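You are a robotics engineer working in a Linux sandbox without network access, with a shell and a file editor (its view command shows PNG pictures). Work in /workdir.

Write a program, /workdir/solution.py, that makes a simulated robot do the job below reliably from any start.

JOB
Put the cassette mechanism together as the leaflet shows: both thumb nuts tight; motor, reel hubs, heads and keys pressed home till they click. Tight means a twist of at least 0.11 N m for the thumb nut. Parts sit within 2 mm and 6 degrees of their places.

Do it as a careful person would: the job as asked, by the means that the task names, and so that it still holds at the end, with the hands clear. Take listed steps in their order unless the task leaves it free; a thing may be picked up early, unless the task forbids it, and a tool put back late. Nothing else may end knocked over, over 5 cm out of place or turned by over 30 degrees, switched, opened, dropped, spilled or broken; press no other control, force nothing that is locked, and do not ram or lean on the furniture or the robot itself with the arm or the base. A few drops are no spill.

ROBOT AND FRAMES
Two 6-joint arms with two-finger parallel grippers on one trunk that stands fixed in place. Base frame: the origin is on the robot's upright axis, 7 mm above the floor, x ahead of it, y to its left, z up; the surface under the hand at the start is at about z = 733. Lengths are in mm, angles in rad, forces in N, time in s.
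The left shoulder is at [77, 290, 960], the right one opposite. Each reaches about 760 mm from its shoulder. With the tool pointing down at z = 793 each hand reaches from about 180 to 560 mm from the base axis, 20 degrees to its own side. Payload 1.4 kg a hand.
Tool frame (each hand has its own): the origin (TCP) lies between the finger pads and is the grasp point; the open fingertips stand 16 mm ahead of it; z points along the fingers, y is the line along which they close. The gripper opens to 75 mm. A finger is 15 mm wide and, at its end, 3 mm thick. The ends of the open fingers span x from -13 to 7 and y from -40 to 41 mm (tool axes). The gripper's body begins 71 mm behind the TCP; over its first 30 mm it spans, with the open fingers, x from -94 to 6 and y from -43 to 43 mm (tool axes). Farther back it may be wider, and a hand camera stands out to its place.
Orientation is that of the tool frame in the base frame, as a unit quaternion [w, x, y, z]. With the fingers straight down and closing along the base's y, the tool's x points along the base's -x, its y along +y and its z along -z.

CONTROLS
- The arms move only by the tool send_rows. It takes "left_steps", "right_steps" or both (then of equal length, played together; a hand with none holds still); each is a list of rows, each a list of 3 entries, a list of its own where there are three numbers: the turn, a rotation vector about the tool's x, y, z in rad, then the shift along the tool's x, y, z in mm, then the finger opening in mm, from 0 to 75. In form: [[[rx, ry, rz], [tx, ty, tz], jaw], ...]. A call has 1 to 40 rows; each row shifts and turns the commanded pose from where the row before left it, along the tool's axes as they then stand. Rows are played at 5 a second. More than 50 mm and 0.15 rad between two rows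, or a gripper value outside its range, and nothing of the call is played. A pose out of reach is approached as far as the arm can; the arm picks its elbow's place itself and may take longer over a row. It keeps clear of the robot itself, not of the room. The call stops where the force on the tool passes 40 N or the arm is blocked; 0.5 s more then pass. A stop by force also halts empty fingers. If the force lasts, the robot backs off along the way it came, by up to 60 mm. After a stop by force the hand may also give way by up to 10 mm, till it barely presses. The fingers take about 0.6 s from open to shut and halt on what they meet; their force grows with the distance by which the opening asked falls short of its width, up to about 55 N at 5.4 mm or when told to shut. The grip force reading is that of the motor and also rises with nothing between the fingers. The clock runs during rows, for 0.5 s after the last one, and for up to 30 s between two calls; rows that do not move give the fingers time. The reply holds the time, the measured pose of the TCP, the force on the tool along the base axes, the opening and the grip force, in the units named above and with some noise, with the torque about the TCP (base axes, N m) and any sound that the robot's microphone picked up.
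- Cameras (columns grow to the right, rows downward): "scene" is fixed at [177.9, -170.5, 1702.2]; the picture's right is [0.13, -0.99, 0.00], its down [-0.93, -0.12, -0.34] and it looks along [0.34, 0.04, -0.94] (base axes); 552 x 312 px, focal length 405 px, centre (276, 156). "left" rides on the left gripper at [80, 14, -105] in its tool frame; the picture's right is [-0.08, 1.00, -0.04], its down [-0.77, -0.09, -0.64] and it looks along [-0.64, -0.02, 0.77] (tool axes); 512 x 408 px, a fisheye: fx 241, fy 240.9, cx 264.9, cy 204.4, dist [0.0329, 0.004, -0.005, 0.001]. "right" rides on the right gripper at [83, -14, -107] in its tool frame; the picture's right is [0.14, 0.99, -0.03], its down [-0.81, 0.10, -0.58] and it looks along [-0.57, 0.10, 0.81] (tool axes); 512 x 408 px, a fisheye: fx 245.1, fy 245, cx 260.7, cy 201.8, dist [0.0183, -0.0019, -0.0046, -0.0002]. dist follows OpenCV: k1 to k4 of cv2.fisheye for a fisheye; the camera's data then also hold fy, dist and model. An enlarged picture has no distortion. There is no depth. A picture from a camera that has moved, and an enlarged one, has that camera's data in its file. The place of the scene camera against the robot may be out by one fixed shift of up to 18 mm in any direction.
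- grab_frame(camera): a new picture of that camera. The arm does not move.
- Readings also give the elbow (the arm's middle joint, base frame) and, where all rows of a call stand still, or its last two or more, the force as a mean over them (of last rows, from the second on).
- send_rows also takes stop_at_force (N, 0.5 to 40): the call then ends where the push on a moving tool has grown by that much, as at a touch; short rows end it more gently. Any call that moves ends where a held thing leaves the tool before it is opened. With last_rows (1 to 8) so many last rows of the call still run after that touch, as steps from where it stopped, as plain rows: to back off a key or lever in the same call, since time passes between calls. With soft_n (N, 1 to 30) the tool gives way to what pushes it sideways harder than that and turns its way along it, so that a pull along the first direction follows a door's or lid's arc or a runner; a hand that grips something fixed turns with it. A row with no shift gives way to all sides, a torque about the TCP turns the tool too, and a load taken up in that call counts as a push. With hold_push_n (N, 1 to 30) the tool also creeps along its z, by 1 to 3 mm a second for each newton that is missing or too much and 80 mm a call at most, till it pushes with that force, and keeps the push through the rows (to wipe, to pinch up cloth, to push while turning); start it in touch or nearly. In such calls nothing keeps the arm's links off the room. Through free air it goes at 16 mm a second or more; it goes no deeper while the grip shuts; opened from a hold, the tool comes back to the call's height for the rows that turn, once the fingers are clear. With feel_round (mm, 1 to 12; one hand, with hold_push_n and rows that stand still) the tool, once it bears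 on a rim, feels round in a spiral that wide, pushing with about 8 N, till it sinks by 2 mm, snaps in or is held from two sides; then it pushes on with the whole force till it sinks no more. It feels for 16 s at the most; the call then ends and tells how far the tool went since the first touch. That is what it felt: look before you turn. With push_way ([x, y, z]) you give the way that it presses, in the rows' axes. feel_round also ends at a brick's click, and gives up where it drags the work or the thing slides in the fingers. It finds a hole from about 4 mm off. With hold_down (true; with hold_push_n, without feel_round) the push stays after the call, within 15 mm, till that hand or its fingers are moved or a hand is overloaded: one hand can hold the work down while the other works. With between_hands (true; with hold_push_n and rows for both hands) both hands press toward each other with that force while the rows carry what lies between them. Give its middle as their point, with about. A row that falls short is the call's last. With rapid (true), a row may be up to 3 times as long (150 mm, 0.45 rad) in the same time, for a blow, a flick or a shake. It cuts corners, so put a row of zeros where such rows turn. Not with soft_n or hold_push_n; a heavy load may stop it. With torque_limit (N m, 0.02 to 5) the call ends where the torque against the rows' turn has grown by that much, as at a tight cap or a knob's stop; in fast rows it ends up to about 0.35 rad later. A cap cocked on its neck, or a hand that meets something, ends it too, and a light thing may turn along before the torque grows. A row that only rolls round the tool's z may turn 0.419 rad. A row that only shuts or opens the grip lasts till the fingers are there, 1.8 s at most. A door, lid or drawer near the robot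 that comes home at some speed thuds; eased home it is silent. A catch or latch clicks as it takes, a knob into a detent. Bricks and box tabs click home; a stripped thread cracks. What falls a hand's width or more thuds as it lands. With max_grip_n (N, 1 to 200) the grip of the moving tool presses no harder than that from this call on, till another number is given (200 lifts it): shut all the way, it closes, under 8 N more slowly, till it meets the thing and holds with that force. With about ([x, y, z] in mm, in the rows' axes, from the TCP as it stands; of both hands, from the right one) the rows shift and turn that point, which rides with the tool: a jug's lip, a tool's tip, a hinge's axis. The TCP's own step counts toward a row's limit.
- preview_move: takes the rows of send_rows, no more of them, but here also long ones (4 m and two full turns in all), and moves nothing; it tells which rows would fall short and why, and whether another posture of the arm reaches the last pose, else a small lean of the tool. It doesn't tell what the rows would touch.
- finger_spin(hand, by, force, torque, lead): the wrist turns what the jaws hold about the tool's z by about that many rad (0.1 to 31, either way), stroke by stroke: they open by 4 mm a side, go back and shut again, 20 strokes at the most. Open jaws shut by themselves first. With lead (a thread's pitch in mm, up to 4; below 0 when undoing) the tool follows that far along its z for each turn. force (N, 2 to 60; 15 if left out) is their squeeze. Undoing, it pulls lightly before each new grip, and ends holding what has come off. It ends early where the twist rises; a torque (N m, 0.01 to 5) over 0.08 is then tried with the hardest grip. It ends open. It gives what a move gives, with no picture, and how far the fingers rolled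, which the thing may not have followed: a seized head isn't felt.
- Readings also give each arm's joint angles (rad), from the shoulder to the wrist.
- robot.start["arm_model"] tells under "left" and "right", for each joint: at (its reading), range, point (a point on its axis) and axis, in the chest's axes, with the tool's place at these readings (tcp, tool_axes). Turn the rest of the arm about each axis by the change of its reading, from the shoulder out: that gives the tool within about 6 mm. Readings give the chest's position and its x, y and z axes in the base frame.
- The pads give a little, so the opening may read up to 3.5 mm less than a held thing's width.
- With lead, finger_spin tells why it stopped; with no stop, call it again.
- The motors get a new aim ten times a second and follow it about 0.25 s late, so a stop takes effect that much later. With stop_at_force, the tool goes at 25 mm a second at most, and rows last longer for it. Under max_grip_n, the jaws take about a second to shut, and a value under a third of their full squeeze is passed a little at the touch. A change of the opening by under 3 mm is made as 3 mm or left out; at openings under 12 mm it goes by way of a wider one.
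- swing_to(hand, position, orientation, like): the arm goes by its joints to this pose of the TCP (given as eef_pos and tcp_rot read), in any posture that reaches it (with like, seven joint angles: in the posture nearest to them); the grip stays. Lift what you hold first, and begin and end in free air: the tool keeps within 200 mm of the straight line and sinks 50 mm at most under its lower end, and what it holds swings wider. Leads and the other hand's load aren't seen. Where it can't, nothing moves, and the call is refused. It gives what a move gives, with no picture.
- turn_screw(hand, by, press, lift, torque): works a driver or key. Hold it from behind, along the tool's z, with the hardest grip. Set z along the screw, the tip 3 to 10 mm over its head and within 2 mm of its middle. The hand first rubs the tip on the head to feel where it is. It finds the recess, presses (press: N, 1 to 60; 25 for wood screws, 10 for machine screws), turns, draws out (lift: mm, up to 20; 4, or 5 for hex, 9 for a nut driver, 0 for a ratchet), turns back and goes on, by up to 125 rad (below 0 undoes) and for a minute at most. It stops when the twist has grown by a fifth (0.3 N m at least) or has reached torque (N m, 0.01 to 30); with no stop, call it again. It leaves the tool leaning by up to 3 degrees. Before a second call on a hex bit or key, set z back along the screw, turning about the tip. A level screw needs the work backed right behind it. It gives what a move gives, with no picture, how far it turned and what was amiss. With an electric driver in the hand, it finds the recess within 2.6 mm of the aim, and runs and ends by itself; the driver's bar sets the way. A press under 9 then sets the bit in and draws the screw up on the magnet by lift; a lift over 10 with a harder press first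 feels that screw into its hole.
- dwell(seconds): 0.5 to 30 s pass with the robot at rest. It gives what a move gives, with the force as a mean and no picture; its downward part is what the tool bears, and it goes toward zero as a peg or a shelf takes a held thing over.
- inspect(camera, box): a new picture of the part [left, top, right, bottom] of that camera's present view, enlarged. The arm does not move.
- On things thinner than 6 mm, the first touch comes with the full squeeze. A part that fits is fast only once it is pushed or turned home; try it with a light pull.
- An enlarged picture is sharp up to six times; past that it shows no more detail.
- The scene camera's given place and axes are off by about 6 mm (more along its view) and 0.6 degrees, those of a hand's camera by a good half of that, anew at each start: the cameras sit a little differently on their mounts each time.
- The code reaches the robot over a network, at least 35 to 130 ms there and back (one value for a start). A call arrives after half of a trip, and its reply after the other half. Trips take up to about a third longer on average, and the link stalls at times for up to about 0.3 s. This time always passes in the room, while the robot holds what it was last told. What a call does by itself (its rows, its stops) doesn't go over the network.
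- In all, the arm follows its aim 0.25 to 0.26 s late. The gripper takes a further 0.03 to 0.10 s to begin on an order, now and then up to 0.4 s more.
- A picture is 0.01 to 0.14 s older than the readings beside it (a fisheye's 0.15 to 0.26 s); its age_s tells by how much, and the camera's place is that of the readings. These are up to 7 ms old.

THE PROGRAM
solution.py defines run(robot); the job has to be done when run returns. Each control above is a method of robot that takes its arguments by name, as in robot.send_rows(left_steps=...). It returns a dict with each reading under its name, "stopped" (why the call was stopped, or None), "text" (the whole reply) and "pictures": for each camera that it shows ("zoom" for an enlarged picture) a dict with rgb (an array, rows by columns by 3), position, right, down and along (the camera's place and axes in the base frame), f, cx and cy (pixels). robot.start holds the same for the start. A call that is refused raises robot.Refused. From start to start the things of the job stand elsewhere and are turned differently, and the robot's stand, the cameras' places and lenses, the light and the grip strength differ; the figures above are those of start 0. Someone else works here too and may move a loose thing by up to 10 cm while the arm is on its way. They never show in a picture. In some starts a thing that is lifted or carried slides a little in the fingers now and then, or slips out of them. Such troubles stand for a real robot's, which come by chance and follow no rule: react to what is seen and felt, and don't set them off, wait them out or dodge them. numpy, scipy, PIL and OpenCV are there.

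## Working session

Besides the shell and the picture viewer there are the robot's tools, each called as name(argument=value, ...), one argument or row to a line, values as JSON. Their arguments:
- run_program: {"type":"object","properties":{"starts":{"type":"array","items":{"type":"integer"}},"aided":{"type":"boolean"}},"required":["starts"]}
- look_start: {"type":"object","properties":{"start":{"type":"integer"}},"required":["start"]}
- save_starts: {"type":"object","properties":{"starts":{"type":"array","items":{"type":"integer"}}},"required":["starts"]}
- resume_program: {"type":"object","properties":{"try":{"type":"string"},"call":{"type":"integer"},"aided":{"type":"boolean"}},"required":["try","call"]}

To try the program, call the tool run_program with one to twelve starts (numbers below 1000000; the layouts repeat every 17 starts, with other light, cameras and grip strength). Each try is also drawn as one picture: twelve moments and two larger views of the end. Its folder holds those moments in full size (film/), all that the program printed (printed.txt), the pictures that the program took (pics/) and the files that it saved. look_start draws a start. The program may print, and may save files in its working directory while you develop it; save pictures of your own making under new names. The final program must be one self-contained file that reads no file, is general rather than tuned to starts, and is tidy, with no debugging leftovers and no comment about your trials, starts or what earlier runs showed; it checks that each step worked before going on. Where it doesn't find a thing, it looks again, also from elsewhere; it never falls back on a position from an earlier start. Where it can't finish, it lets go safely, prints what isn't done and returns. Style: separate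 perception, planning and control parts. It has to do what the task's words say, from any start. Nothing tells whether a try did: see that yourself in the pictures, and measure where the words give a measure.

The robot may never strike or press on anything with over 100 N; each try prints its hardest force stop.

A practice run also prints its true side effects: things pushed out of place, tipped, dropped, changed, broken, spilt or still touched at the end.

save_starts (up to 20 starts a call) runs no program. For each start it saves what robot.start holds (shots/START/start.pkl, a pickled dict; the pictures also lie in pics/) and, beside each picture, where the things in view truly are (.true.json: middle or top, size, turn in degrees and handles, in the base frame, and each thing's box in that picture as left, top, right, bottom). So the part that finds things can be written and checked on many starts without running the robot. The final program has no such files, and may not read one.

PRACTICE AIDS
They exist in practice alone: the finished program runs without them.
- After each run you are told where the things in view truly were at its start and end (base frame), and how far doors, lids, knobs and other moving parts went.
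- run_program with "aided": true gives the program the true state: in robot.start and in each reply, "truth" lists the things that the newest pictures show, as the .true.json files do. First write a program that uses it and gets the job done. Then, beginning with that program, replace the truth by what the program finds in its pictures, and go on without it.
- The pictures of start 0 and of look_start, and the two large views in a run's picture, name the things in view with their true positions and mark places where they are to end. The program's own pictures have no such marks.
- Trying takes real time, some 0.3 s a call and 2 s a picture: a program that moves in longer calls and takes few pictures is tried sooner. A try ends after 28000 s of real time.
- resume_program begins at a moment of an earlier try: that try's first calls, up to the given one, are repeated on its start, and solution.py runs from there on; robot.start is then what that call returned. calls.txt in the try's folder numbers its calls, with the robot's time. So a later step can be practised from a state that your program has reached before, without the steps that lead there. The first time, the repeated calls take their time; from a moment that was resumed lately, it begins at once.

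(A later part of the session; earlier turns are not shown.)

```bash
cd /workdir && cat src/s70*.py src/s80*.py
```

```text
# =====================================================================================
# CONTROL: one arm
# =====================================================================================


class Setback(Exception):
    """A step didn't go as planned; it may be tried again."""


def read_tool(reply, hand):
    w, x, y, z = reply[f"{hand}_tcp_rot"]
    return pose(Rotation.from_quat([x, y, z, w]).as_matrix(), reply[f"{hand}_eef_pos"])


class Arm:
    """Drives an arm by its joints. They stick, slip and give, so moves are trimmed by how the last ones
    ended, and pushes go through their springs."""

    LAG = DEG * np.array([0.13, 0.42, 0.25, 0.15, 0.27, 0.23])  # how far friction keeps a joint behind
    TRAIL = 3.5  # and the tool, as it goes up or down
    STIFFNESS = np.array([80, 80, 80, 10, 10, 10.0])  # N m a radian

    def __init__(self, robot, hand, calibration):
        self.robot, self.hand, self.calibration = robot, hand, calibration
        self.opening, self.play, self.clicked = 75.0, np.zeros(6), False
        self._read(robot.start)
        self.command = self.joints

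    def _read(self, reply):
        self.read_tool = read_tool(reply, self.hand)
        self.joints = backward(self.hand, self.read_tool)
        self.width = reply[f"{self.hand}_gripper_width"]
        self.force = np.array(reply[f"{self.hand}_contact_force"])
        self.torque = np.array(reply[f"{self.hand}_wrist_torque"])
        self.clicked |= any(sound in reply["text"] for sound in ("snap", "click"))

    @property
    def posture(self):
        return Posture(self.joints, self.play)

    @property
    def tool(self):
        return self.calibration.tool(self.hand, self.posture)

    @property
    def aim(self):
        """Where the command would have the tool."""
        return self.calibration.tool(self.hand, Posture(self.command, 0.0))

    def joints_for(self, tool):
        return self.calibration.motor_joints(self.hand, tool)

    def _rows(self, target):
        """Rows that take the command to these joints."""
        for count in itertools.count(1):
            frames = forward(self.hand, np.linspace(self.command, target, count + 1))
            steps = np.array([step_between(a, b) for a, b in zip(frames, frames[1:])])
            if np.linalg.norm(steps[:, :3], axis=1).max() < 0.145 and np.linalg.norm(steps[:, 3:], axis=1).max() < 45:
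                self.play = np.clip(self.play + (target - self.command) / (self.LAG + 0.1 * DEG), -1, 1)
                self.command = target
                return [[step[:3].tolist(), step[3:].tolist(), float(self.opening)] for step in steps]

    def follow(self, postures, **options):
        """Command these joints one after the other."""
        rows = [row for posture in postures for row in self._rows(posture)]
        for k in range(0, len(rows), 40):
            reply = self.robot.send_rows(**{f"{self.hand}_steps": rows[k:k + 40]}, **options)
            self._read(reply)
            if reply["stopped"] or "out of reach" in reply["text"]:
                self.command = self.joints
                raise Setback(f"the {self.hand} arm was stopped: {reply['stopped'] or 'out of reach'}")

    def go(self, postures):
        """Follow the postures and come to rest."""
        self.follow([*postures, postures[-1]])

    def line(self, start, end, pace=3.0):
        """Commands that lead straight from one tool frame to another."""
        step = step_between(start, end)
        shares = np.linspace(0, 1, 2 + int(np.linalg.norm(step[3:]) / pace))[1:]
        return self.joints_for(np.array([nudge(start, share * step) for share in shares]))

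    def descend(self, tool, height):
        """Go up to a height over a frame and come straight down to it.
        On the way the first joint comes from one side, which takes up its play."""
        top = shift(0, 0, height + self.TRAIL) @ tool
        down = self.line(top, shift(0, 0, -self.TRAIL) @ tool)
        down[:3, 0] += DEG * np.array([0.55, 0.35, 0.15])
        self.go([*self.line(self.aim, top, 20), self.joints_for(top), *down])

    def trim(self, tool, share):
        """Take a share of how far the tool is off a frame to be an error of all commands."""
        off = self.joints_for(self.tool) - self.joints_for(tool)
        self.command = self.command + share * off

    def sink(self, depth):
        self.go(self.line(self.aim, shift(0, 0, -depth) @ self.aim))

    def rise(self, height):
        self.go(self.line(self.aim, shift(0, 0, height + self.TRAIL) @ self.tool, 6))

    def relax(self):
        """Stop pressing on whatever the tool touches."""
        self.go([(self.command + self.joints) / 2, self.joints])

    def pushing(self, point, force):
        """The change of command that presses on a point with a force (N)."""
        to_read = self.read_tool @ inv(self.tool)
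        torques = to_read[:3, :3] @ force / 1000 @ jacobian(self.hand, self.joints, apply(to_read, point))[3:]
        return torques * (1 / self.STIFFNESS + self.calibration.errors[self.hand][1]) + self.LAG * np.tanh(
            torques / (self.STIFFNESS * self.LAG))

    def set_fingers(self, opening, **options):
        self.opening = min(opening, 75.0)
        self.follow([self.command] * 2, **options)


# =====================================================================================
# CONTROL: moving about the bench and looking round
# =====================================================================================


def raised_posture(hand, place, yaw):
    side = SIDES[hand]
    return backward(hand, pose(rot(side * yaw * EZ) @ rot(-0.45 * EY) @ TOOL_DOWN, np.multiply(place, (1, side, 1))))


class Station:
    """The two arms with their cameras at the bench. One arm works at a time, while the other waits aside."""

    OVERVIEW = {hand: raised_posture(hand, (330, 330, 1040), -0.35) for hand in SIDES}
    ASIDE = {hand: raised_posture(hand, (290, 450, 1040), 0.3) for hand in SIDES}

    def __init__(self, robot):
        start = robot.start
        self.calibration = Calibration({hand: inv(read_tool(start, hand)) @ camera_frame(start["pictures"][hand])
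                                        for hand in SIDES})
        self.arms = {hand: Arm(robot, hand, self.calibration) for hand in SIDES}
        self.cameras = {hand: Camera(robot, arm) for hand, arm in self.arms.items()}
        self.at_work = set(SIDES)
        self.bench = self.lookouts = None

    def room(self, without=None):
        return Room(self.bench, self.calibration, without)

    def travel(self, hand, goal, held=None):
        """Go to a posture by a clear route."""
        for other in self.at_work - {hand}:
            self.step_aside(other)
        self.at_work.add(hand)
        self._go(hand, goal, held)

    def step_aside(self, hand):
        self._go(hand, self.ASIDE[hand])
        self.at_work.discard(hand)

    def _go(self, hand, goal, held=None):
        arm = self.arms[hand]
        load = apply(inv(arm.tool) @ held.frame, held.kind.plain.corners[::3]) if held else ()
        route = self.room(held).route(hand, arm.joints, goal, arm.opening, load)
        if route is None:
            raise Setback(f"the {hand} arm has no clear way")
        arm.go(route + [goal])

    def set_bench(self, behind=None, leaflet=None):
        """Take the bench to be where the calibration has it; an unseen leaflet is taken to stand close behind."""
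        self.bench = Bench(self.calibration.chassis, self.calibration.scale, leaflet)
        if leaflet is None:
            self.bench.leaflet = Fit(leaflet_frame(self.bench, behind), 0, 0, 0, None, 1.3)
        room = self.room()
        self.lookouts = {hand: Lookouts(hand, room) for hand in SIDES}

    def get_bearings(self):
        """Find the board, and learn the errors of both arms by looking at the chassis from many sides."""
        for hand, arm in self.arms.items():
            arm.go([self.OVERVIEW[hand]])
        self.calibration.chassis = find_board([camera.whole() for camera in self.cameras.values()])
        for hand, arm in self.arms.items():
            arm.go([self.ASIDE[hand]])
        self.at_work.clear()
        self.set_bench(behind=70)
        for hand in sorted(SIDES, key=lambda hand: np.linalg.norm(ARM_BASE[hand] - self.bench.frame[:3, 3])):
            self._calibrate(hand)

    def _calibrate(self, hand):
        arm, calibration = self.arms[hand], self.calibration
        visited, sightings, fingers = [], 0, 0
        while sightings < 9 or fingers < 2:
            if len(visited) > 18:
                raise Setback(f"the {hand} camera can't make out the chassis and its own fingers")
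            middle, lookouts = apply(calibration.chassis, CHASSIS_MIDDLE), self.lookouts[hand]
            costs = lookouts.costs(middle, (330, 260, 180)[sightings % 3], (0.75, 0.6)[sightings % 2])
            if visited:
                costs -= 2.5 * np.linalg.norm(lookouts.joints[:, None] - visited, axis=2).min(1)
            visited.append(lookouts.joints[costs.argmin()])
            arm.opening = 75 - 20 * (fingers == 1)
            self.travel(hand, visited[-1])
            if fingers < 2:
                fingers += self._sight_fingers(hand)
            view = self.cameras[hand].view(middle, 135 if sightings else 190)
            seen = find_chassis(view, self.bench.chassis.scaled(calibration.scale / self.bench.scale), calibration.chassis)
            if seen.support > 0.55 and seen.count > 120:
                calibration.add(hand, arm.posture, inv(view.frame) @ seen.frame)
                sightings += 1
                if sightings in (1, 3, 9):
                    calibration.solve()
                    self.set_bench(behind=115)

    def _sight_fingers(self, hand):
        arm = self.arms[hand]
        view = self.cameras[hand].view(apply(arm.tool, (0, 0, 0)), 25 + 0.6 * arm.width)
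        seen = find_fingers(view, arm.tool, arm.width)
        if seen.support > 0.6:
            doubt = np.linalg.inv(seen.information) + np.linalg.inv(stiffness(0.002, 0.15))
            self.calibration.finger_fits.append(
                (hand, inv(view.frame) @ seen.frame, np.linalg.cholesky(np.linalg.inv(doubt)).T))
        return seen.support > 0.6

    def views_of(self, point, radius, distance, steepness=0.75, hands=tuple(SIDES)):
        """Views of a point from one lookout after another, each from a new side."""
        eyes = []
        while True:
            options = []
            for hand in hands:
                lookouts = self.lookouts[hand]
                costs = lookouts.costs(point, distance, steepness) + 1.5 * (hand not in self.at_work)
                costs += 0.4 * np.abs(lookouts.joints - self.arms[hand].joints).max(1)
                for eye in eyes:
                    costs += 6 * np.exp(8 * (unit(lookouts.cameras[:, :3, 3] - point) @ unit(eye - point) - 1))
                options.append((costs.min(), hand, costs.argmin()))
            _, hand, best = min(options)
            self.arms[hand].opening = 75
            self.travel(hand, self.lookouts[hand].joints[best])
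            view = self.cameras[hand].view(point, radius)
            eyes.append(view.eye)
            yield view

    def read_leaflet(self):
        """Find the leaflet, and read from it in which order the keys go."""
        views, leaflet = [], None
        for view in itertools.islice(self.views_of(apply(leaflet_frame(self.bench, 170), (15, 150, 0)), 300, 480, 0), 5):
            views = views[-1:] + [view]
            leaflet = find_leaflet(views, self.bench)
            if leaflet.support > 0.55 and leaflet.count > 200:
                break
        else:
            raise Setback("the leaflet wasn't found")
        self.set_bench(leaflet=leaflet)
        drawing = apply(leaflet.frame, leaflet.scale * Model(top_view_solids()).middle)
        orders = []
        for view in itertools.islice(self.views_of(drawing, 75, 280, 0), 6):
            order = read_key_order(view, leaflet)
            if order and order in orders:
                return order
            orders.append(order)
        raise Setback("the order of the keys couldn't be read from the leaflet")

    def missing(self, names):
        """Which of the parts named aren't known for sure."""
        return Counter(names) - Counter(part.kind.name for part in self.bench.parts if part.sure)

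    def search(self, names, looks, near=None):
        """Look over the bench, first near a point, till all the parts named are known or the looks are spent."""
        bench = self.bench
        grid = np.stack(np.meshgrid(np.arange(-540, 541, 24), np.arange(-264, 313, 24), [BOARD_TOP]), -1).reshape(-1, 3)
        cells = apply(bench.frame, bench.scale * (grid + np.r_[BOARD_MIDDLE, 0]))
        on_leaflet = apply(inv(bench.leaflet.frame), cells)
        cells = cells[bench.on_table(cells) & (cells[:, 0] > 150)
                      & ((np.abs(on_leaflet[:, 0]) > LEAFLET_SIZE[0] / 2) | (on_leaflet[:, 2] > 0))]
        chance = np.exp(-np.maximum(bench.beyond_board(cells) - 50, 0) / 25)
        if near is not None:
            chance *= 0.02 + np.exp(-(np.linalg.norm(cells - near, axis=1) / 110) ** 2)
        covers, tried = {}, []
        for hand, lookouts in self.lookouts.items():
            distance, slope, off = lookouts.sight(cells)
            covers[hand] = ((distance < 350) & (off < 0.47)) * np.clip((slope - 0.5) / 0.25, 0, 1).astype(np.float32)
        for look in range(looks):
            if not self.missing(names):
                return
            gains = {hand: covers[hand] @ chance * (1 if hand in self.at_work else 0.6) for hand in SIDES}
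            hand = max(gains, key=lambda hand: gains[hand].max())
            camera, lookouts, best = self.cameras[hand], self.lookouts[hand], gains[hand].argmax()
            self.arms[hand].opening = 75
            self.travel(hand, lookouts.joints[best])
            view = camera.view(apply(camera.frame, 100 * Lookouts.BEST_SIGHT), 62)
            spots = unexplained_spots(view, bench)
            likely = (bench.beyond_board(spots) < 70 + 8 * look) & bench.on_table(spots)
            if near is None and look < 10:
                likely &= ~bench.on_chassis(spots)
            for spot in spots[likely & view.shows_well(spots)][:20]:
                if self.missing(names) and sum(np.linalg.norm(spot - other) < 12 for other in tried) < 2:
                    tried.append(spot)
                    self._identify(camera, view, spot)
            chance *= 1 - 0.92 * covers[hand][best] * view.shows_well(cells)
            covers[hand][np.linalg.norm(lookouts.cameras[:, :3, 3] - view.eye, axis=1) < 70] *= 0.6

    def _identify(self, camera, view, spot):
        """Look closely at a spot of a wide view, and note the part that lies there."""
        bench = self.bench
        there = [part for part in bench.parts if part.kind.plain.hides(
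            apply(inv(part.frame), view.eye), apply(inv(part.frame), [2 * spot - view.eye]), 2)[0]]
        if any(part.sure for part in there):
            return
        bench.parts = [part for part in bench.parts if part not in there]
        for large in (True, False):
            found = recognise(view if large else camera.view(spot, 42), bench, spot,
                              [kind for kind in bench.kinds.values() if kind.large == large])
            if found and all(np.linalg.norm(found.middle - other.middle) > 10 for other in bench.parts if other.sure):
                there.append(found)
                if found.likeness > 0.7:
                    break
        bench.parts += sorted(there, key=lambda part: part.likeness)[-1:]

    def look_again(self, part):
        """Look closely at where a part should lie, and note what lies there in its stead; that may be None."""
        bench, found = self.bench, []
        bench.parts.remove(part)
        kinds = [kind for kind in bench.kinds.values() if kind.large == part.kind.large]
        for view in itertools.islice(self.views_of(part.middle, part.kind.model.radius + 25, 200, 0.65), 3):
            found += filter(None, [recognise(view, bench, part.middle, kinds)])
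            if found and found[-1].likeness > 0.62:
                break
        best = max(found, key=lambda part: part.likeness, default=None)
        bench.parts += [best] if best else []
        return best
```

```bash
cd /workdir && cat src/s85*.py src/s90*.py exp/dbg.py exp/e9.py exp/e12.py tools/mk.sh tools/lg.sh tools/sub.py tools/fake.py
```

```text
# =====================================================================================
# CONTROL: handling a part
# =====================================================================================


class Handling:
    """One hand's carry of one part: taking it, and setting it down or into its seat."""

    def __init__(self, station, part, carry):
        self.station, self.bench, self.part, self.carry = station, station.bench, part, carry
        self.arm, self.camera = station.arms[carry.hand], station.cameras[carry.hand]
        self.grasp = carry.grasp
        self.chassis = self.bench.frame  # as this hand's camera last saw it

    def _come_down(self, tool, held=None):
        arm = self.arm
        self.station.travel(arm.hand, arm.joints_for(shift(0, 0, 18) @ tool), held)
        arm.descend(tool, 15)
        arm.trim(tool, 0.8)

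    def _close_view(self):
        part, radius = self.part, self.part.kind.model.radius + 9
        things = [(model, shift(0, 0, -2.5) @ frame) for model, frame in self.bench.things(part, sure=True)]
        return self.camera.view(part.middle, radius).among(things, part.middle, radius)

    def _see_lying(self):
        seen = refind_lying(self._close_view(), self.part.kind, self.part.frame)
        if seen.support < 0.5:
            raise Setback(f"the {self.part.kind.name} isn't where it was")
        self.part.frame = seen.frame

    def _see_held(self):
        part, tool = self.part, self.arm.tool
        if not -4 < self.arm.width - self.carry.width < 2.5:
            raise Setback(f"the {part.kind.name} isn't in the fingers as it should be")
        part.frame = tool @ inv(self.grasp)
        view = self._close_view()
        seen = refind_held(view, part.kind, part.frame, tool)
        if seen.support < 0.45:
            raise Setback(f"the {part.kind.name} can't be made out in the fingers")
        part.frame, self.grasp = seen.frame, inv(seen.frame) @ tool
        return view

    def take(self):
        arm, part = self.arm, self.part
        arm.opening = self.carry.opening
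        tool = part.frame @ self.grasp
        height = apply(part.frame, part.kind.plain.corners)[:, 2].max() + 10 - placed(tool[None], Room.FINGERS)[2].min()
        self._come_down(shift(0, 0, height) @ tool)
        self._see_lying()
        if np.linalg.norm((part.frame @ self.grasp - tool)[:3, 3]) > 5:
            return False
        for attempt in range(8):
            leeway = np.array([1, 1.8, 1]) * (1 + 0.15 * attempt)
            arm.descend(part.frame @ self.grasp, height)
            arm.trim(part.frame @ self.grasp, 0.5)
            if np.linalg.norm(self._miss() / leeway) < 1.5:
                self._see_lying()
                if np.linalg.norm(self._miss() / leeway) < 1:
                    break
        else:
            raise Setback(f"the fingers didn't get round the {part.kind.name}")
        arm.set_fingers(0)
        self.grasp = inv(part.frame) @ arm.tool @ shift(-self._miss() * EY)
        arm.rise(height)
        self._see_held()
        return True

    def _miss(self):
        """How far the tool is off the grasp, along its axes."""
        return step_between(self.part.frame @ self.grasp, self.arm.tool)[3:]

    def set_down(self):
        arm, part = self.arm, self.part
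        tool = self.carry.goal @ self.carry.grasp
        tool = shift(0, 0, self.bench.board_top - part.kind.foot(tool @ inv(self.grasp))) @ tool
        self._come_down(shift(0, 0, 6) @ tool, part)
        arm.sink(10)
        self.let_go()
        down = max(part.kind.stands, key=lambda down: -part.frame[2, :3] @ down)
        frame = turn(swing(part.frame[:3, :3] @ down, -EZ), part.middle) @ part.frame
        part.frame = shift(0, 0, self.bench.board_top - part.kind.foot(frame)) @ frame

    def let_go(self):
        arm = self.arm
        arm.relax()
        self.part.frame = arm.tool @ inv(self.grasp)
        arm.set_fingers(self.carry.width + TIGHT_GAP)
        arm.rise(30)

    def _see_seat(self, place):
        """Where the held part is, in the frame of its place on the chassis."""
        close, part = self._see_held(), self.part
        views = [close, self.camera.view(apply(self.camera.frame, 100 * Lookouts.BEST_SIGHT) + 0.4 * (part.middle - close.eye), 100)]
        fitted = [(other.kind.plain, self.chassis @ inv(self.bench.frame) @ other.frame, 1.0)
                  for other in self.bench.parts if other.seat and other is not part]
        for view in views:
            view.screens = view.screens[:2] + fitted + [(part.kind.plain, part.frame, 1.0)]
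        prior = stiffness(0.01, 3)
        rough = fit(views[1:], self.bench.chassis, self.chassis, prior, (14, 10, 7, 5, 3))
        seen = fit(views, self.bench.chassis, rough.frame, prior, (5, 3, 2, 2), self.chassis)
        if seen.support < 0.45:
            raise Setback("the chassis can't be made out")
        self.chassis = seen.frame
        return inv(self.chassis @ place) @ part.frame

    def _best_place(self, seat):
        """The part's frame on the chassis, turned the way that suits the hand."""
        places = shift(seat.place) @ self.part.kind.twins
        room = self.station.room(self.part)
        costs = np.min([room.pose_costs(self.arm.hand, shift(0, 0, proud) @ self.bench.frame @ places @ self.grasp,
                                        self.carry.width) + 2 * proud for proud in range(5)], 0)
        if not np.isfinite(costs.min()):
            raise Setback(f"the {self.part.kind.name} can't be fitted as it is held")
        return places[costs.argmin()]

    def insert(self, seat):
        arm, place, depth = self.arm, self._best_place(seat), seat.entry - seat.place[2]

        def tool_at(height):
            return self.chassis @ shift(0, 0, height) @ place @ self.grasp

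        arm.clicked = False
        self._come_down(tool_at(depth + 7), self.part)
        self._see_seat(place)
        for attempt in range(16):
            arm.descend(tool_at(depth), 10)
            arm.trim(tool_at(depth), 0.5)
            if self._aside(self._reckon(place)) > seat.slack * (0.55 + 0.03 * attempt):
                continue
            arm.sink(6)
            if self._reckon(place)[2, 3] > depth - 4:
                self._wiggle(2 if self.part.kind.large else 5)
            off = self._see_seat(place)
            if self._aside(off) > 2.5:
                continue
            if off[2, 3] < depth - 3.5:
                break
            if seat.hold != "loose" and off[2, 3] < depth - 1:
                break
        else:
            raise Setback(f"the {self.part.kind.name} didn't find its seat")
        if seat.hold == "click":
            self._press()
        elif seat.hold == "thread":
            self._screw(place)
        else:
            arm.rise(-2 * arm.TRAIL - off[2, 3] - 2)
        arm.relax()
        self._see_seat(place)
        self.let_go()
        self.part.frame, self.part.seat = self.bench.frame @ place, seat

    def _reckon(self, place):
        """Where the held part is, in the frame of its place, going by the arm's readings."""
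        return inv(self.chassis @ place) @ self.arm.tool @ inv(self.grasp)

    def _aside(self, off):
        """How far the part's holes or pegs are beside what they go with."""
        span = 55 if self.part.kind.large else 0 if self.part.kind.round else 4
        ends = np.array([span * EX, -span * EX])
        return np.linalg.norm((apply(off, ends) - ends)[:, :2], axis=1).max()

    def _wiggle(self, force):
        """Press down and to all sides in turn, so that the part slides down its lead-in."""
        arm = self.arm
        point, rest = (arm.tool @ inv(self.grasp))[:3, 3], arm.joints
        round_about = [(0.2 * np.cos(angle), 0.2 * np.sin(angle), -1) for angle in np.arange(6) * np.pi / 3]
        arm.go([rest + arm.pushing(point, force * np.array(way)) for way in [-0.7 * EZ, -EZ, *round_about, -EZ, -0.4 * EZ]])

    def _press(self):
        arm = self.arm
        point, rest = self.part.frame[:3, 3], arm.joints
        for force in range(6, 35, 4):
            arm.follow([rest + arm.pushing(point, share * force * -EZ) for share in (0.9, 1)])
            if arm.clicked:
                break
        arm.follow([rest + arm.pushing(point, force / 2 * -EZ), rest])

    def _screw(self, place):
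        pass


# =====================================================================================
# THE JOB
# =====================================================================================


class Assembly:
    def __init__(self, station):
        self.station = station

    def locate(self, name):
        """A loose part of this kind that is known for sure."""
        station, near = self.station, None
        for _ in range(8):
            loose = [part for part in station.bench.parts if part.kind.name == name and not part.seat]
            if not loose:
                station.search([name] * (1 + sum(part.kind.name == name for part in station.bench.parts)), 8, near)
                continue
            part = max(loose, key=lambda part: part.likeness)
            if part.likeness > 0.7:
                return part
            near = part.middle
            part = station.look_again(part)
            if part and part.kind.name == name and part.sure:
                return part
        raise Setback(f"no {name} was found")

    def fit(self, seat):
        station = self.station
        for _ in range(7):
            part = self.locate(seat.kind)
            carry = CarryPlanner(station.room(part), part.kind, station.bench.frame @ shift(seat.place + 2 * EZ * ("head" in seat.kind))).plan(part.frame)
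            if carry is None:
                raise Setback(f"the {seat.kind} can't be reached")
            handling = Handling(station, part, carry)
            try:
                if not handling.take():
                    continue
            except Setback as setback:
                print(setback)
                handling.arm.set_fingers(carry.opening)
                handling.arm.rise(30)
                part.likeness = 0.5
                continue
            if carry.goal is None:
                return handling.insert(seat)
            handling.set_down()
            part.likeness = 0.5


import pickle, time, os, traceback
np.set_printoptions(precision=2,suppress=True,linewidth=170)
_print=print
def print(*a,**k):
    with open('log.txt','a') as f: _print(*a,file=f)
class Spy:
    def __init__(s,robot):
        s.robot=robot; s.start=robot.start; s.Refused=robot.Refused; s.n=0; s.truth={}; s.r=robot.start; s.note(robot.start); s.verbose=False
    def note(s,r):
        for t in r.get('truth') or []:
            L=s.truth.setdefault(t['name'],[])
            L[:]=[u for u in L if np.linalg.norm(np.subtract(u['centre'],t['centre']))>6 and t['name'] in('reel gear','thumb nut','reel hub')]+[t]
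        if 'truth' in r: s.fresh=r['truth']
    def __getattr__(s,name):
        def call(**k):
            s.n+=1; r=getattr(s.robot,name)(**k); s.note(r)
            if 'time' in r:
                s.r=r
                odd=[l for l in r['text'].split('\n') if not l.startswith(('left_','left joints','right_','right joints','time','chest','head'))]
                if odd or r['stopped']: print(f'   #{s.n} REPLY',r['stopped'],odd)
            return r
        return call
def overlay(view,items,name):
    im=view.rgb[...,::-1].copy()
    for k,(m,T) in enumerate(items):
        px=np.round(outline(view,m,T)[1]).astype(int); im[px[:,1],px[:,0]]=[(255,0,255),(255,255,0),(0,0,255)][k%3]
    os.makedirs('ov',exist_ok=True); cv2.putText(im,f'{SPY.n} {name}',(3,14),0,.5,(0,255,255),1); cv2.imwrite(f'ov/{SPY.n:04d}_{name.split()[0]}.jpg',im,[1,93])
def st(a,b): return step_between(a,b)/[DEG,DEG,DEG,1,1,1]
def say(*a): print(f"#{SPY.n} t={SPY.r.get('time',0):.0f} cpu={time.process_time():.0f}",*a,flush=True)
def state(S):
    c=S.calibration; b=S.bench
    return dict(mounts=c.given_mounts,errors=c.errors,chassis=c.chassis,scale=c.scale,leaflet=tuple(b.leaflet),frame=b.frame,
      parts=[(p.kind.name,p.frame,p.seat and tuple(p.seat),p.likeness) for p in b.parts],lens={h:k.lens for h,k in S.cameras.items()},
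      arms={h:(a.command,a.play,a.opening) for h,a in S.arms.items()},at_work=S.at_work,truth=SPY.truth)
TN={'motor':'drive motor'}
def truth_off(name,mid):
    L=SPY.truth.get(TN.get(name,name+' cap'*('key' in name)),[])
    if not L: return None
    t=min(L,key=lambda t:np.linalg.norm(mid-t['centre'])); return mid-t['centre'],t['tilt']
def keep(name,**k):
    os.makedirs('dump',exist_ok=True)
    for a,v in k.items():
        if isinstance(v,View): k[a]=dict(png=cv2.imencode('.png',v.rgb)[1],f=v.focal,cx=v.centre[0]+.5,cy=v.centre[1]+.5,frame=v.frame,width=getattr(v,'width',75),tool=getattr(v,'tool',None))
    pickle.dump(k,open(f'dump/{SPY.n:04d}_{name}.pkl','wb'))
def wrap_fn(name):
    def deco(f):
        old=globals()[name]; globals()[name]=lambda *a,**k: f(old,*a,**k)
    return deco
def wrap_m(cls,name):
    def deco(f):
        old=getattr(cls,name); setattr(cls,name,lambda *a,**k: f(old,*a,**k))
    return deco
@wrap_m(Camera,'view')
def _(old,s,*a):
    v=old(s,*a); v.width=s.arm.width; v.tool=s.arm.tool; return v
@wrap_fn('unexplained_spots')
def _(old,v,b):
    sp=old(v,b); w=copy.copy(v); w.rgb=v.rgb.copy()
    for k,p in enumerate(v.project(sp).astype(int)): cv2.circle(w.rgb,tuple(map(int,p)),14,(255,0,0),1); cv2.putText(w.rgb,str(k),(int(p[0])+12,int(p[1])-8),0,.4,(255,0,0),1)
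    overlay(w,[],'tile'); keep('tile',view=v,parts=[(p.kind.name,p.frame) for p in b.parts]); say('tile',len(sp)); return sp
@wrap_fn('recognise')
def _(old,v,b,spot,kinds):
    if not kinds: return None
    p=old(v,b,spot,kinds)
    if p or kinds[0].name!='deck plate':
        keep('spot',view=v,spot=spot,kinds=[k.name for k in kinds],parts=[(q.kind.name,q.frame) for q in b.parts],got=p and (p.kind.name,p.frame))
        sup=p and round(p.likeness,2)
        overlay(v,[(p.kind.model,p.frame)] if p else [],f'spot {p and p.kind.name} {sup}')
        say('  spot',spot.round(),*((p.kind.name,sup,'up',p.frame[2,:3],truth_off(p.kind.name,p.middle)) if p else ()))
    return p
def save(S,order,name='state'):
    os.makedirs('st',exist_ok=True); pickle.dump(dict(state(S),order=order,calls=SPY.n),open(f'st/{SPY.n:04d}_{name}.pkl' if name!='state' else 'state.pkl','wb'))
def load(robot):
    """resume: pick the saved state whose readings match"""
    import glob
    for f in sorted(glob.glob('/workdir/runs/*/st/*.pkl'),reverse=True):
        d=pickle.load(open(f,'rb'))
        if abs(d['time']-robot.start['time'])<.3 and all(np.abs(np.subtract(d['pos'][h],robot.start[h+'_eef_pos'])).max()<.5 for h in SIDES): break
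    else: raise RuntimeError('no state')
    print('resumed',f); robot.start['pictures']=d['lens']; S=Station(robot); c=S.calibration
    c.given_mounts,c.errors,c.chassis,c.scale=d['mounts'],d['errors'],d['frame'],d['scale']; S.set_bench(leaflet=Fit(*d['leaflet'])); b=S.bench
    for n,f,s,l in d['parts']: b.parts.append(Part(b.kinds[n],f,l)); b.parts[-1].seat=s and min((q for q in seats(d['order'],b.scale) if q.kind==n),key=lambda q:np.linalg.norm(q.place-s[1]))
    for h,a in S.arms.items(): a.command,a.play,a.opening=d['arms'][h]
    S.at_work=d['at_work']; SPY.n=d['calls']; SPY.truth=d['truth']
    return S,d['order']
_state=state
def state(S): 
    d=dict(_state(S),time=SPY.r['time'],pos={h:SPY.r[h+'_eef_pos'] for h in SIDES})
    d['lens']={h:dict(l,rgb=np.broadcast_to(np.uint8(0),l['rgb'].shape)[...,:0]) for h,l in d['lens'].items()}; return d
for _n in ('refind_lying','refind_held'):
    @wrap_fn(_n)
    def _(old,v,k,T,*a,_n=_n):
        r=old(v,k,T,*a); overlay(v,[(k.plain,r.frame),v.screens[0][:2]],f'{_n[7:]} {k.name} {r.support:.2f}'); keep(_n,view=v,kind=k.name,guess=T,got=r.frame)
        d=r.frame[:3,3]-T[:3,3]
        if 'lying' in _n or np.abs(st(T,r.frame)).max()>.4: say('  ',_n[7:],round(r.support,2),(d@v.tool[:3,:3]).round(1),(rotvec(r.frame@inv(T))@v.tool[:3,:3]/DEG).round())
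        return r
@wrap_m(Handling,'_see_seat')
def _(old,s,place):
    c0=s.chassis; F=[]; f0=globals()['fit']
    def spy(*a,**k): r=f0(*a,**k); F.append((a[0],r)); return r
    globals()['fit']=spy
    try: off=old(s,place)
    finally:
        globals()['fit']=f0
        if F and len(F[-1][0])>1: overlay(F[-1][0][1],[(s.bench.chassis,F[-1][1].frame)],f'seat {F[-1][1].support:.2f}')
    keep('seat',view=F[-1][0][0],kind=s.part.kind.name,seat=s.chassis@place,got=s.part.frame,chassis=s.chassis,wide=F[-1][0][1]); cam=inv(s.chassis@place)@s.camera.frame; a=heading(cam[:3,3]); 
    say('   seat',round(F[-1][1].support,2),'ch',st(c0@place,s.chassis@place)[3:].round(1),'OFF',rot(-a*EZ)@off[:3,3],(rotvec(off)/DEG).round(1)); return off
@wrap_m(Arm,'descend')
def _(old,s,T,*a):
    old(s,T,*a); a[0]==15 or say('   desc',(s.tool[:3,3]-T[:3,3]).round(1),'Fz',s.force[2])
@wrap_m(Arm,'sink')
def _(old,s,*a):
    T=s.tool; old(s,*a); say('   sink',(s.tool[:3,3]-T[:3,3]).round(1),'F',s.force)
@wrap_m(Handling,'_wiggle')
def _(old,s,*a):
    T=s.arm.tool; old(s,*a); say('   wiggle',(s.arm.tool[:3,3]-T[:3,3]).round(1),'F',s.arm.force)
@wrap_m(Arm,'set_fingers')
def _(old,s,o,**k):
    T=s.tool; old(s,o,**k); say('   fingers',round(o,1),'->',s.width,(s.tool[:3,3]-T[:3,3]).round(1))
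@wrap_m(Arm,'pushing')
def _(old,s,p,f,*a):
    if -f[2]%4==2 and -f[2]>6: say('   push',-f[2],'tool',s.tool[:3,3],'F',s.force)
    return old(s,p,f,*a)
@wrap_m(CarryPlanner,'plan')
def _(old,s,T,*a):
    r=old(s,T,*a); say('PLAN',s.kind.name,T[:3,3],r and (r.hand,round(r.width,1),round(r.opening,1),'cost',round(r.cost,1),'tilt',round(np.arccos(-(T@r.grasp)[2,2])/DEG),None if r.goal is None else r.goal[:3,3])); return r
def begin(robot):
    global SPY
    SPY=Spy(robot)
    if robot.start['time']>1: return load(SPY)
    S=Station(SPY); S.get_bearings(); c=S.calibration; say(c.chassis[:3,3],c.scale)
    order=S.read_leaflet(); say(order); names=[s.kind for s in seats(order,1)]
    S.search(names,6); say('surveyed; missing',S.missing(names))
    for h in list(S.at_work): S.step_aside(h)
    save(S,order); save(S,order,'survey'); return S,order
def run(robot):
    S,order=begin(robot); A=Assembly(S)
    for k,seat in enumerate(seats(order,S.bench.scale)[:8]):
        if k<sum(p.seat is not None for p in S.bench.parts): continue
        try: A.fit(seat)
        except Exception as e: say(traceback.format_exc()); return
        save(S,order,f'seat{k}')
def _screw(self,place):
    arm=self.arm; room=self.station.room(self.part); total=0; tight=0
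    angles=np.arange(-18,19)*10
    for stroke in range(14):
        arm.relax(); self._see_seat(place); nut=arm.tool@inv(self.grasp); t0=arm.tool
        at=lambda a: turn(a*DEG*EZ,nut[:3,3])@t0
        ok=np.isfinite(room.pose_costs(arm.hand,np.array([shift(0,0,1)@at(a) for a in angles]),self.carry.width+4))
        lo=hi=18
        while lo>0 and ok[lo-1]: lo-=1
        while hi<36 and ok[hi+1]: hi+=1
        lo,hi=angles[lo]+10,angles[hi]-10; hi=min(hi,lo+180); say('stroke',stroke,lo,hi,'total',total); a=0; out=[]
        while a>lo:
            d=3 if tight else 15; a-=d; total+=d
            arm.go([arm.joints_for(at(a))+arm.pushing(nut[:3,3],-2*EZ)])
            M=arm.torque+np.cross((arm.tool[:3,3]-nut[:3,3])/1000,arm.force)
            lag=rotvec(arm.tool@inv(arm.aim))[2]/DEG
            out.append(f'{M[2]:.2f}/{lag:.1f}')
            if abs(M[2])>.25 or tight: tight+=1
            if tight>25: break
        print(' '.join(out))
        if tight>25: return
        arm.relax(); t0=arm.tool; nut=t0@inv(self.grasp); arm.set_fingers(self.carry.width+10)
        arm.go([arm.joints_for(shift(0,0,4)@at(b)) for b in np.linspace(0,hi-a,20)]); T=at(hi-a)
        for k in range(4):
            arm.descend(T,8); arm.trim(T,.5)
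            if np.linalg.norm(arm.tool[:3,3]-T[:3,3])<1.5: break
        arm.set_fingers(0)
Handling._screw=_screw
#!/bin/bash
cd /workdir; cat src/s*.py "$@" > solution.py; python3 -m py_compile solution.py; date
#!/bin/bash
# lg.sh run start : log after the survey, compacted
sed -n '/surveyed\|resumed/,$p' /workdir/runs/$1_start$2/log.txt | sed 's/np.float64//g; s/np.float32//g; s/array//g; s/ t=[0-9]* cpu=[0-9]*//; s/  */ /g; s/\[ /[/g' | grep -v '^ *File\|\^\^\|~~' | cut -c1-190
import glob
def sub(f,a,b):
    f=glob.glob(f'/workdir/src/s{f}*')[0] if isinstance(f,int) else f
    s=open(f).read(); assert s.count(a)==1,(f,a,s.count(a)); open(f,'w').write(s.replace(a,b))
def between(f,a,b,new):
    """replace from a up to (not including) b; b None = end"""
    f=glob.glob(f'/workdir/src/s{f}*')[0] if isinstance(f,int) else f
    s=open(f).read(); assert s.count(a)==1,(f,a,s.count(a)); i=s.index(a); j=s.index(b,i+1) if b else len(s); open(f,'w').write(s[:i]+new+s[j:])
exec(open('/workdir/tools/load.py').read())
def restore(path):
    d=pickle.load(open(path,'rb')); c=Calibration(d['mounts']); c.errors=d['errors']; c.chassis=d['chassis']; c.scale=d['scale']
    b=Bench(d['frame'],d['scale'],Fit(*d['leaflet']))
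    for n,f,s,*l in d['parts']: b.parts.append(Part(b.kinds[n],f,*(l or [1]))); b.parts[-1].seat=s and Seat(*s)
    return c,b,d
def mkview(d):
    v=View(dict(rgb=cv2.imdecode(d['png'],1),f=d['f'],cx=d['cx'],cy=d['cy']),d['frame']); v.tool=d['tool']; v.width=d['width']
    v.screens=[(finger_model(d['width']),d['tool'],.8),(Camera.BODY,d['tool'],0)]; return v
def tname(n): return {'motor':'drive motor'}.get(n,n+' cap'*('key' in n))
def istrue(truth,name,frame,mid):
    for t in truth.get(tname(name),[]):
        if np.linalg.norm(mid-t['centre'])<13 and abs(np.arccos(np.clip(frame[2,2],-1,1))/DEG-t['tilt'])<15: return mid-t['centre']
```

```bash
cd /workdir && cat src/s50*.py tools/load.py; tools/lg.sh 021 8 | head -70; nproc; free -m
```

```text
# =====================================================================================
# PERCEPTION: taking pictures; finding the fingers, the board and the chassis
# =====================================================================================


def camera_frame(picture):
    left, _, right = np.linalg.svd(np.c_[picture["right"], picture["down"], picture["along"]])
    return pose(left @ right, picture["position"])


def fisheye_pixels(lens, points):
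    """Where points in the camera's frame lie in its plain picture."""
    x, y, z = np.moveaxis(points, -1, 0)
    aside = np.hypot(x, y) + 1e-9
    angle = np.arctan2(aside, z)
    spread = angle * np.polyval(np.r_[lens["dist"][::-1], 1], np.minimum(angle, 1.5) ** 2) / aside
    return np.stack([lens["cx"] + lens["f"] * spread * x, lens["cy"] + lens["fy"] * spread * y], -1)


class Camera:
    """A hand's camera."""

    BODY = Model([loft(oblong(100, 110, (-44, 0)), -101, -58, "black", style="hidden")])

    def __init__(self, robot, arm):
        self.robot, self.arm = robot, arm
        self.lens = robot.start["pictures"][arm.hand]

    @property
    def frame(self):
        return self.arm.tool @ self.arm.calibration.mount(self.arm.hand)

    def whole(self):
        return self.robot.grab_frame(camera=self.arm.hand)["pictures"][self.arm.hand]

    def view(self, point, radius):
        """An enlarged view of what lies within radius of a point."""
        frame = self.frame
        local = apply(inv(frame), point)
        size = np.array(self.lens["rgb"].shape[1::-1])
        half = np.clip(self.lens["f"] * np.arctan(radius / np.linalg.norm(local)), size[0] / 12, 150)
        middle = np.clip(fisheye_pixels(self.lens, local), half + (40, 0), size - half - (40, 0))
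        box = [int(edge) for edge in np.r_[middle - half, middle + half]]
        view = View(self.robot.inspect(camera=self.arm.hand, box=box)["pictures"]["zoom"], frame)
        view.screens = [(finger_model(self.arm.width), self.arm.tool, 0.8), (self.BODY, self.arm.tool, 0)]
        return view


def find_fingers(view, tool, opening):
    """Fit the fingers as their own camera sees them."""
    view.screens = []
    model = finger_model(opening)
    edges = EdgeMap(view, apply(tool, model.middle), 0.9, level=False)
    guesses = edges.best(model, [shift(view.frame[:3, 2] * depth) @ tool for depth in np.arange(-12, 13, 3)], 16, 3)
    return max((fit([view], model, guess, stiffness(0.006, 6), anchor=tool) for _, guess in guesses),
               key=lambda result: result.support)


def find_board(pictures):
    """The chassis' frame, roughly, from where the green board lies in fisheye pictures."""
    cell, level = 5.0, 745.0
    steps = np.arange(-750, 750, cell)
    points = np.stack(np.broadcast_arrays(450 + steps, steps[:, None], level), -1)
    total, count = np.zeros((2,) + points.shape[:2], np.float32)
    for picture in pictures:
        local = apply(inv(camera_frame(picture)), points)
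        colours = cv2.remap(picture["rgb"].astype(np.float32), fisheye_pixels(picture, local).astype(np.float32), None,
                            cv2.INTER_LINEAR)
        seen = (colours.sum(2) > 90) & (local[..., 2] > 50)
        green = np.log((colours[..., 1] + 10) / (colours[..., 0] + 10))
        total += np.clip(green - np.median(green[seen]), 0, 0.25) * seen
        count += seen
    green, found = total / np.maximum(count, 1), []
    for degrees in range(-75, 76, 2):
        warp = cv2.getRotationMatrix2D((len(steps) / 2,) * 2, degrees, 1)
        turned = cv2.warpAffine(green, warp, green.shape)
        board, around, chassis = (cv2.boxFilter(turned, -1, (int(a / cell) | 1, int(b / cell) | 1), normalize=False)
                                  for a, b in ((290, 695), (370, 775), (135, 185)))
        _, score, _, where = cv2.minMaxLoc(2 * board - around - 2 * chassis)
        middle = points[0, 0] + np.r_[cv2.invertAffineTransform(warp) @ (*where, 1) * cell, -BOARD_TOP]
        found.append((score, pose(rot((degrees - 90) * DEG * EZ), middle) @ shift(-CHASSIS_MIDDLE)))
    return max(found, key=lambda pair: pair[0])[1]


def find_chassis(view, model, guess):
    """Fit the chassis near a guess; failing that, search widely around it."""
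    reaches = (15, 10, 7, 5, 3, 2, 2)
    result = fit([view], model, guess, stiffness(0.03, 10), reaches)
    if result.support > 0.6:
        return result
    edges = EdgeMap(view, apply(guess, model.middle), 3)
    guesses = [guess @ turn(degrees * DEG * EZ, model.middle) @ shift(0, 0, rise)
               for degrees in range(-15, 16, 3) for rise in range(-30, 31, 15)]
    return max([result] + [fit([view], model, frame, stiffness(0.06, 15), reaches)
                           for _, frame in edges.best(model, guesses, 30, 4)], key=lambda result: result.support)


def leaflet_frame(bench, behind, yaw=0.0):
    """The leaflet's frame if it stands so far behind the chassis."""
    return bench.frame @ shift(20, behind, TABLE_TOP * bench.scale) @ turn(yaw * EZ) @ turn(LEAFLET_LEAN * EX)


def find_leaflet(views, bench):
    """Fit the leaflet's place and size; it stands on the table behind the board."""
    model = Model(leaflet_solids(), 3)
    guesses = [leaflet_frame(bench, behind, yaw * DEG) for behind in (140, 190) for yaw in range(-24, 25, 4)]
    prior = stiffness((0.002, 0.002, 0.1), (20, 20, 0.5), guesses[0])
    fits = []
    for view in views:
        edges = EdgeMap(view, apply(leaflet_frame(bench, 165), model.middle), 4.5)
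        for size in (0.88, 0.92, 0.96, 1.0, 1.04):
            frame = edges.best(model.scaled(size), guesses, 16, 1)[0][1]
            result = fit(views, model.scaled(size), frame, prior, (10, 8, 6, 4, 3, 3), resize=True)
            fits.append(result._replace(scale=size * result.scale))
    return max(fits, key=lambda result: result.count)


def read_key_order(view, leaflet):
    """The keys from left to right by their colours in the leaflet's last drawing; None if it isn't clear."""
    model = Model(top_view_solids()).scaled(leaflet.scale)
    _, guess = EdgeMap(view, apply(leaflet.frame, model.middle), 1.2).place(model, leaflet.frame, 16)
    drawing = fit([view], model, guess, stiffness(0.03, 15), (10, 7, 5, 3, 2))
    rim = np.array([(x, y) for x in (-3.5, -2, 2, 3.5) for y in (-3, 3)])
    pixels = view.project(apply(drawing.frame, leaflet.scale * np.insert(np.array(DRAWN_KEYS)[:, None] + rim, 2, 0, 2)))
    if drawing.support < 0.4 or not view.shows(pixels).all():
        return None
    colours = np.log(np.median(cv2.remap(view.rgb, pixels.astype(np.float32), None, cv2.INTER_LINEAR), 1) + 10.0)
    redness = colours[:, 0] - colours[:, 1]
    green, *plain, red = np.argsort(redness)
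    grey, white = sorted(plain, key=lambda k: colours[k].sum())
    if min(redness[red] - redness[grey], redness[grey] - redness[green], (colours[white] - colours[grey]).mean()) < 0.1:
        return None
    return [{red: "record key", green: "play key", grey: "wind key", white: "stop key"}[k] for k in range(4)]


import glob, os, sys, pickle, time
os.environ.setdefault('OPENBLAS_NUM_THREADS','1')
for _f in sorted(glob.glob('/workdir/src/s*.py')):
    exec(compile(open(_f).read(),_f,'exec'))
np.set_printoptions(precision=2,suppress=True,linewidth=170)
def camframe(p):
    R=np.c_[p['right'],p['down'],p['along']]; u,_,vt=np.linalg.svd(R)
    return pose(u@vt,p['position'])
def draw(view,items,sc=1.0,crop=None,text=''):
    im=cv2.resize(view.rgb[...,::-1].copy(),None,fx=sc,fy=sc,interpolation=cv2.INTER_CUBIC)
    for k,(m,T) in enumerate(items):
        c,px,n,l=outline(view,m,T)
        for p in (px+.5)*sc-.5:
            x,y=int(round(p[0])),int(round(p[1]))
            if 0<=x<im.shape[1] and 0<=y<im.shape[0]: im[y,x]=[(255,0,255),(255,255,0),(0,0,255)][k%3]
    if crop is not None:
        c,h=crop; im=cv2.getRectSubPix(im,(h,h),tuple(map(float,np.round(np.array(c)*sc)+.5*(h%2==0))))
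    cv2.putText(im,text,(3,12),0,0.42,(0,255,255),1)
    return im
def mont(ims,cols,out='/tmp/m.png'):
    h=max(i.shape[0] for i in ims); w=max(i.shape[1] for i in ims)
    M=np.zeros(((len(ims)+cols-1)//cols*h,cols*w,3),np.uint8)
    for k,i in enumerate(ims): M[k//cols*h:k//cols*h+i.shape[0],k%cols*w:k%cols*w+i.shape[1]]=i
    cv2.imwrite(out,M)
def bundle(build,par,views,frames,fixed=(),spacing=1.0,reaches=(6,4,3,2,2),sig=1.0,scale=1.0,prior=None):
    """refine shape parameters with a free pose per view"""
    names=[k for k in par if k not in fixed]; par=dict(par); frames=list(frames)
    sc=np.broadcast_to(scale,len(views))
    corners=lambda p: np.vstack([np.vstack([s.low,s.high]) for s in build(**p)])
    for reach in reaches:
        m0=Model(build(**par),spacing); V0=corners(par)
        dV=np.stack([(corners({**par,k:par[k]+1e-3})-V0)/1e-3 for k in names],-1)
        n=len(names); blocks=[]
        for v,T,s in zip(views,frames,sc):
            m=m0.scaled(s)
            ch=outline(v,m,T)[0]
            rows,off,bel,size=edge_equations(v,m,T,reach,None)
            dP=(dV[m.edges[ch,0]]*(1-m.share[ch,None,None])+dV[m.edges[ch,1]]*m.share[ch,None,None])*s
            blocks.append((np.einsum('ij,ijk->ik',rows[:,3:6],dP),rows[:,:6],off,bel*size))
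        x=np.zeros(n+6*len(views))
        for width in np.array([.8,.5,.3,.25])*reach:
            H=np.zeros((len(x),len(x))); g=np.zeros(len(x)); H[:n,:n]=np.eye(n)/sig**2
            for i,(A,B,off,w) in enumerate(blocks):
                idx=np.r_[:n,n+6*i:n+6*i+6]; J=np.c_[A,B]
                ww=w/(1+((off-J@x[idx])/width)**2)**2/(0.3*reach)**2
                H[np.ix_(idx,idx)]+=(J.T*ww)@J; g[idx]+=(J.T*ww)@off
                H[np.ix_(idx[n:],idx[n:])]+=stiffness(.1,10) if prior is None else prior
            x=np.linalg.solve(H,g)
        for k,d in zip(names,x): par[k]+=d
        frames=[nudge(T,x[n+6*i:n+6*i+6]) for i,T in enumerate(frames)]
    sd=np.sqrt(np.diag(np.linalg.inv(H)))[:n]
    print(', '.join(f'{k}={par[k]:.2f}'+('' if s<.06 else f'(±{s:.2f})') for k,s in zip(names,sd)))
    return par,frames
resumed /workdir/runs/019_start8/st/0334_seat5.pkl
#334 PLAN deck plate [428.45 130.84 758.06] ('right', (4.8), (14.8), 'cost', (3.1), 'tilt', 29, None)
#337 lying 0.89 [-1.2 1.5 3. ] [-1. -0. 0.]
#338 desc [0.9 0.3 3.1] Fz 0.5
#339 desc [0.1 0.4 0.5] Fz -0.3
#340 lying 0.87 [-0.1 0. -0.1] [0. -0. -0.]
#341 fingers 0 -> 3.8 [0.3 0.1 -1.4]
#347 seat 0.73 ch [-1.3 0.4 -0.3] OFF [2.23 -0.19 17.22] [0.3 0. 0. ]
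#348 desc [0.2 0.8 0.8] Fz 0.3
#349 desc [0. 0.3 0.2] Fz 0.6
#350 sink [-0.2 -0.3 -7.3] F [-3.1 -0.8 0.2]
#352 seat 0.73 ch [-0.2 0. -0.1] OFF [0.11 -0.21 4.01] [-0.2 -0.1 -0.1]
#356 seat 0.71 ch [-0.4 0.2 -0.1] OFF [1.05 0.59 0.62] [-0.1 0.1 -0.6]
#358 fingers 9.3 -> 9.5 [0. -0.2 0.2]
#359 PLAN thumb nut [418.76 7.79 755.34] ('right', (19.2), (29.2), 'cost', (2.1), 'tilt', 20, None)
#362 lying 0.83 [2.2 4.1 7.1] [1. 0. -0.]
#362 PLAN thumb nut [417.89 11.93 747.98] ('right', (19.2), (29.2), 'cost', (2.1), 'tilt', 20, None)
#365 lying 0.81 [0.3 1.4 -0. ] [0. 0. -0.]
#366 desc [-0.1 0.1 0.9] Fz 0.7
#367 lying 0.78 [-0.2 -1.1 -0. ] [-0. -0. 0.]
#368 desc [0.1 1.5 0.8] Fz 1.4
#369 lying 0.8 [-0.2 0. 0.5] [0. -0. -0.]
#370 desc [0.1 0.3 1.1] Fz 1.3
#371 lying 0.79 [0.1 0.5 -0.3] [0. 0. -0.]
#372 fingers 0 -> 16.7 [-0.2 0.2 -0. ]
#374 held 0.82 [0.5 -0.1 -0.3] [0. 0. -0.]
#378 seat 0.82 ch [0.6 -0.1 0.1] OFF [1.35 0.11 15.7 ] [0.3 0. 0.1]
#379 desc [-0.9 -0. -2.4] Fz -0.4
#380 sink [0.3 0.1 -3. ] F [-0.6 -0.7 1.5]
#382 seat 0.86 ch [0.3 0.7 -0.2] OFF [0.83 0.02 3.8 ] [-0.2 0.1 0. ]
#385 seat 0.85 ch [0. -0.4 0. ] OFF [0.83 0.03 3.77] [-0.2 0.2 0.1]
#385 stroke 0 -60 50 total 0
0.02/0.4 0.04/0.4 0.07/0.6 0.07/0.3
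#391 fingers 29.2 -> 29.7 [-0.6 -0.2 0.3]
#393 desc [-0.9 0.6 -1.6] Fz 0.8
#394 desc [0.4 0.1 0.6] Fz 0.0
#395 fingers 0 -> 17.8 [2.2 0. 0.1]
#398 seat 0.81 ch [2.5 -0.9 1.5] OFF [0.66 0.35 4.04] [-0.6 0.1 50. ]
#398 stroke 1 -100 -10 total 60
0.05/0.6 0.03/0.5 0.05/0.4 0.05/0.6 0.05/0.2 0.00/0.5 -0.01/0.3
#407 fingers 29.2 -> 28.6 [-1.2 -0.2 -2.7]
#409 desc [0.3 0.1 1.9] Fz 0.6
#410 desc [-0. -0.1 0.3] Fz 0.6
#411 fingers 0 -> 17.8 [0.7 0.4 -0.4]
#413 held 0.78 [0.3 0. -0.1] [-0. -1. 0.]
#414 seat 0.78 ch [-0.2 -0.5 -0.5] OFF [0.67 0.27 3.82] [-0.5 0.4 40.5]
#414 stroke 2 -90 0 total 165
0.04/0.6 -0.01/0.5 0.05/0.5 0.10/0.4 0.03/0.4 0.07/0.2
#422 fingers 29.2 -> 28.9 [-0.3 -0.9 -0.1]
#424 desc [-0.8 0.4 -0.1] Fz 0.1
#425 fingers 0 -> 17.8 [3.2 -0.2 -0.1]
#427 held 0.77 [0.6 0. -1.2] [0. -1. -0.]
#428 seat 0.84 ch [2.6 -1.3 1.1] OFF [0.65 0.28 3.65] [-0.5 0.3 41.1]
#428 stroke 3 -80 -10 total 255
-0.01/0.8 0.04/0.6 0.07/0.6 0.07/0.5 0.04/0.3 0.09/0.4
#436 fingers 29.2 -> 28.9 [-1.1 -0.5 -3.1]
#438 desc [-0.7 -0.4 -3.5] Fz 1.0
#439 desc [-0.8 0.4 0.5] Fz 0.5
#440 fingers 0 -> 17.6 [0.4 0.1 -3. ]
#442 held 0.8 [-0.7 -0. -2.6] [0. -1. -0.]
#443 seat 0.83 ch [-0.3 0.3 -0.4] OFF [0.79 0.19 3.59] [-0.4 0.2 31.2]
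#443 stroke 4 -60 -10 total 345
0.04/0.5 0.03/0.5 0.01/0.5 -0.00/0.4
#449 fingers 29.2 -> 29.4 [-0. -0.5 0.4]
#451 desc [-0.3 -1.1 -1.3] Fz 0.6
#452 desc [1.7 -0.5 0.1] Fz 0.8
#453 desc [-1.3 1.1 -1.3] Fz 2.3
#454 desc [-1.5 -1.2 -1.5] Fz 2.1
#455 fingers 0 -> 17.8 [0.3 0.4 0.6]
#457 held 0.81 [-2.5 -0. -0.7] [0. -0. -0.]
2
               total        used        free      shared  buff/cache   available
Mem:            3984         309        3656          13         245        3674
Swap:              0           0           0
```

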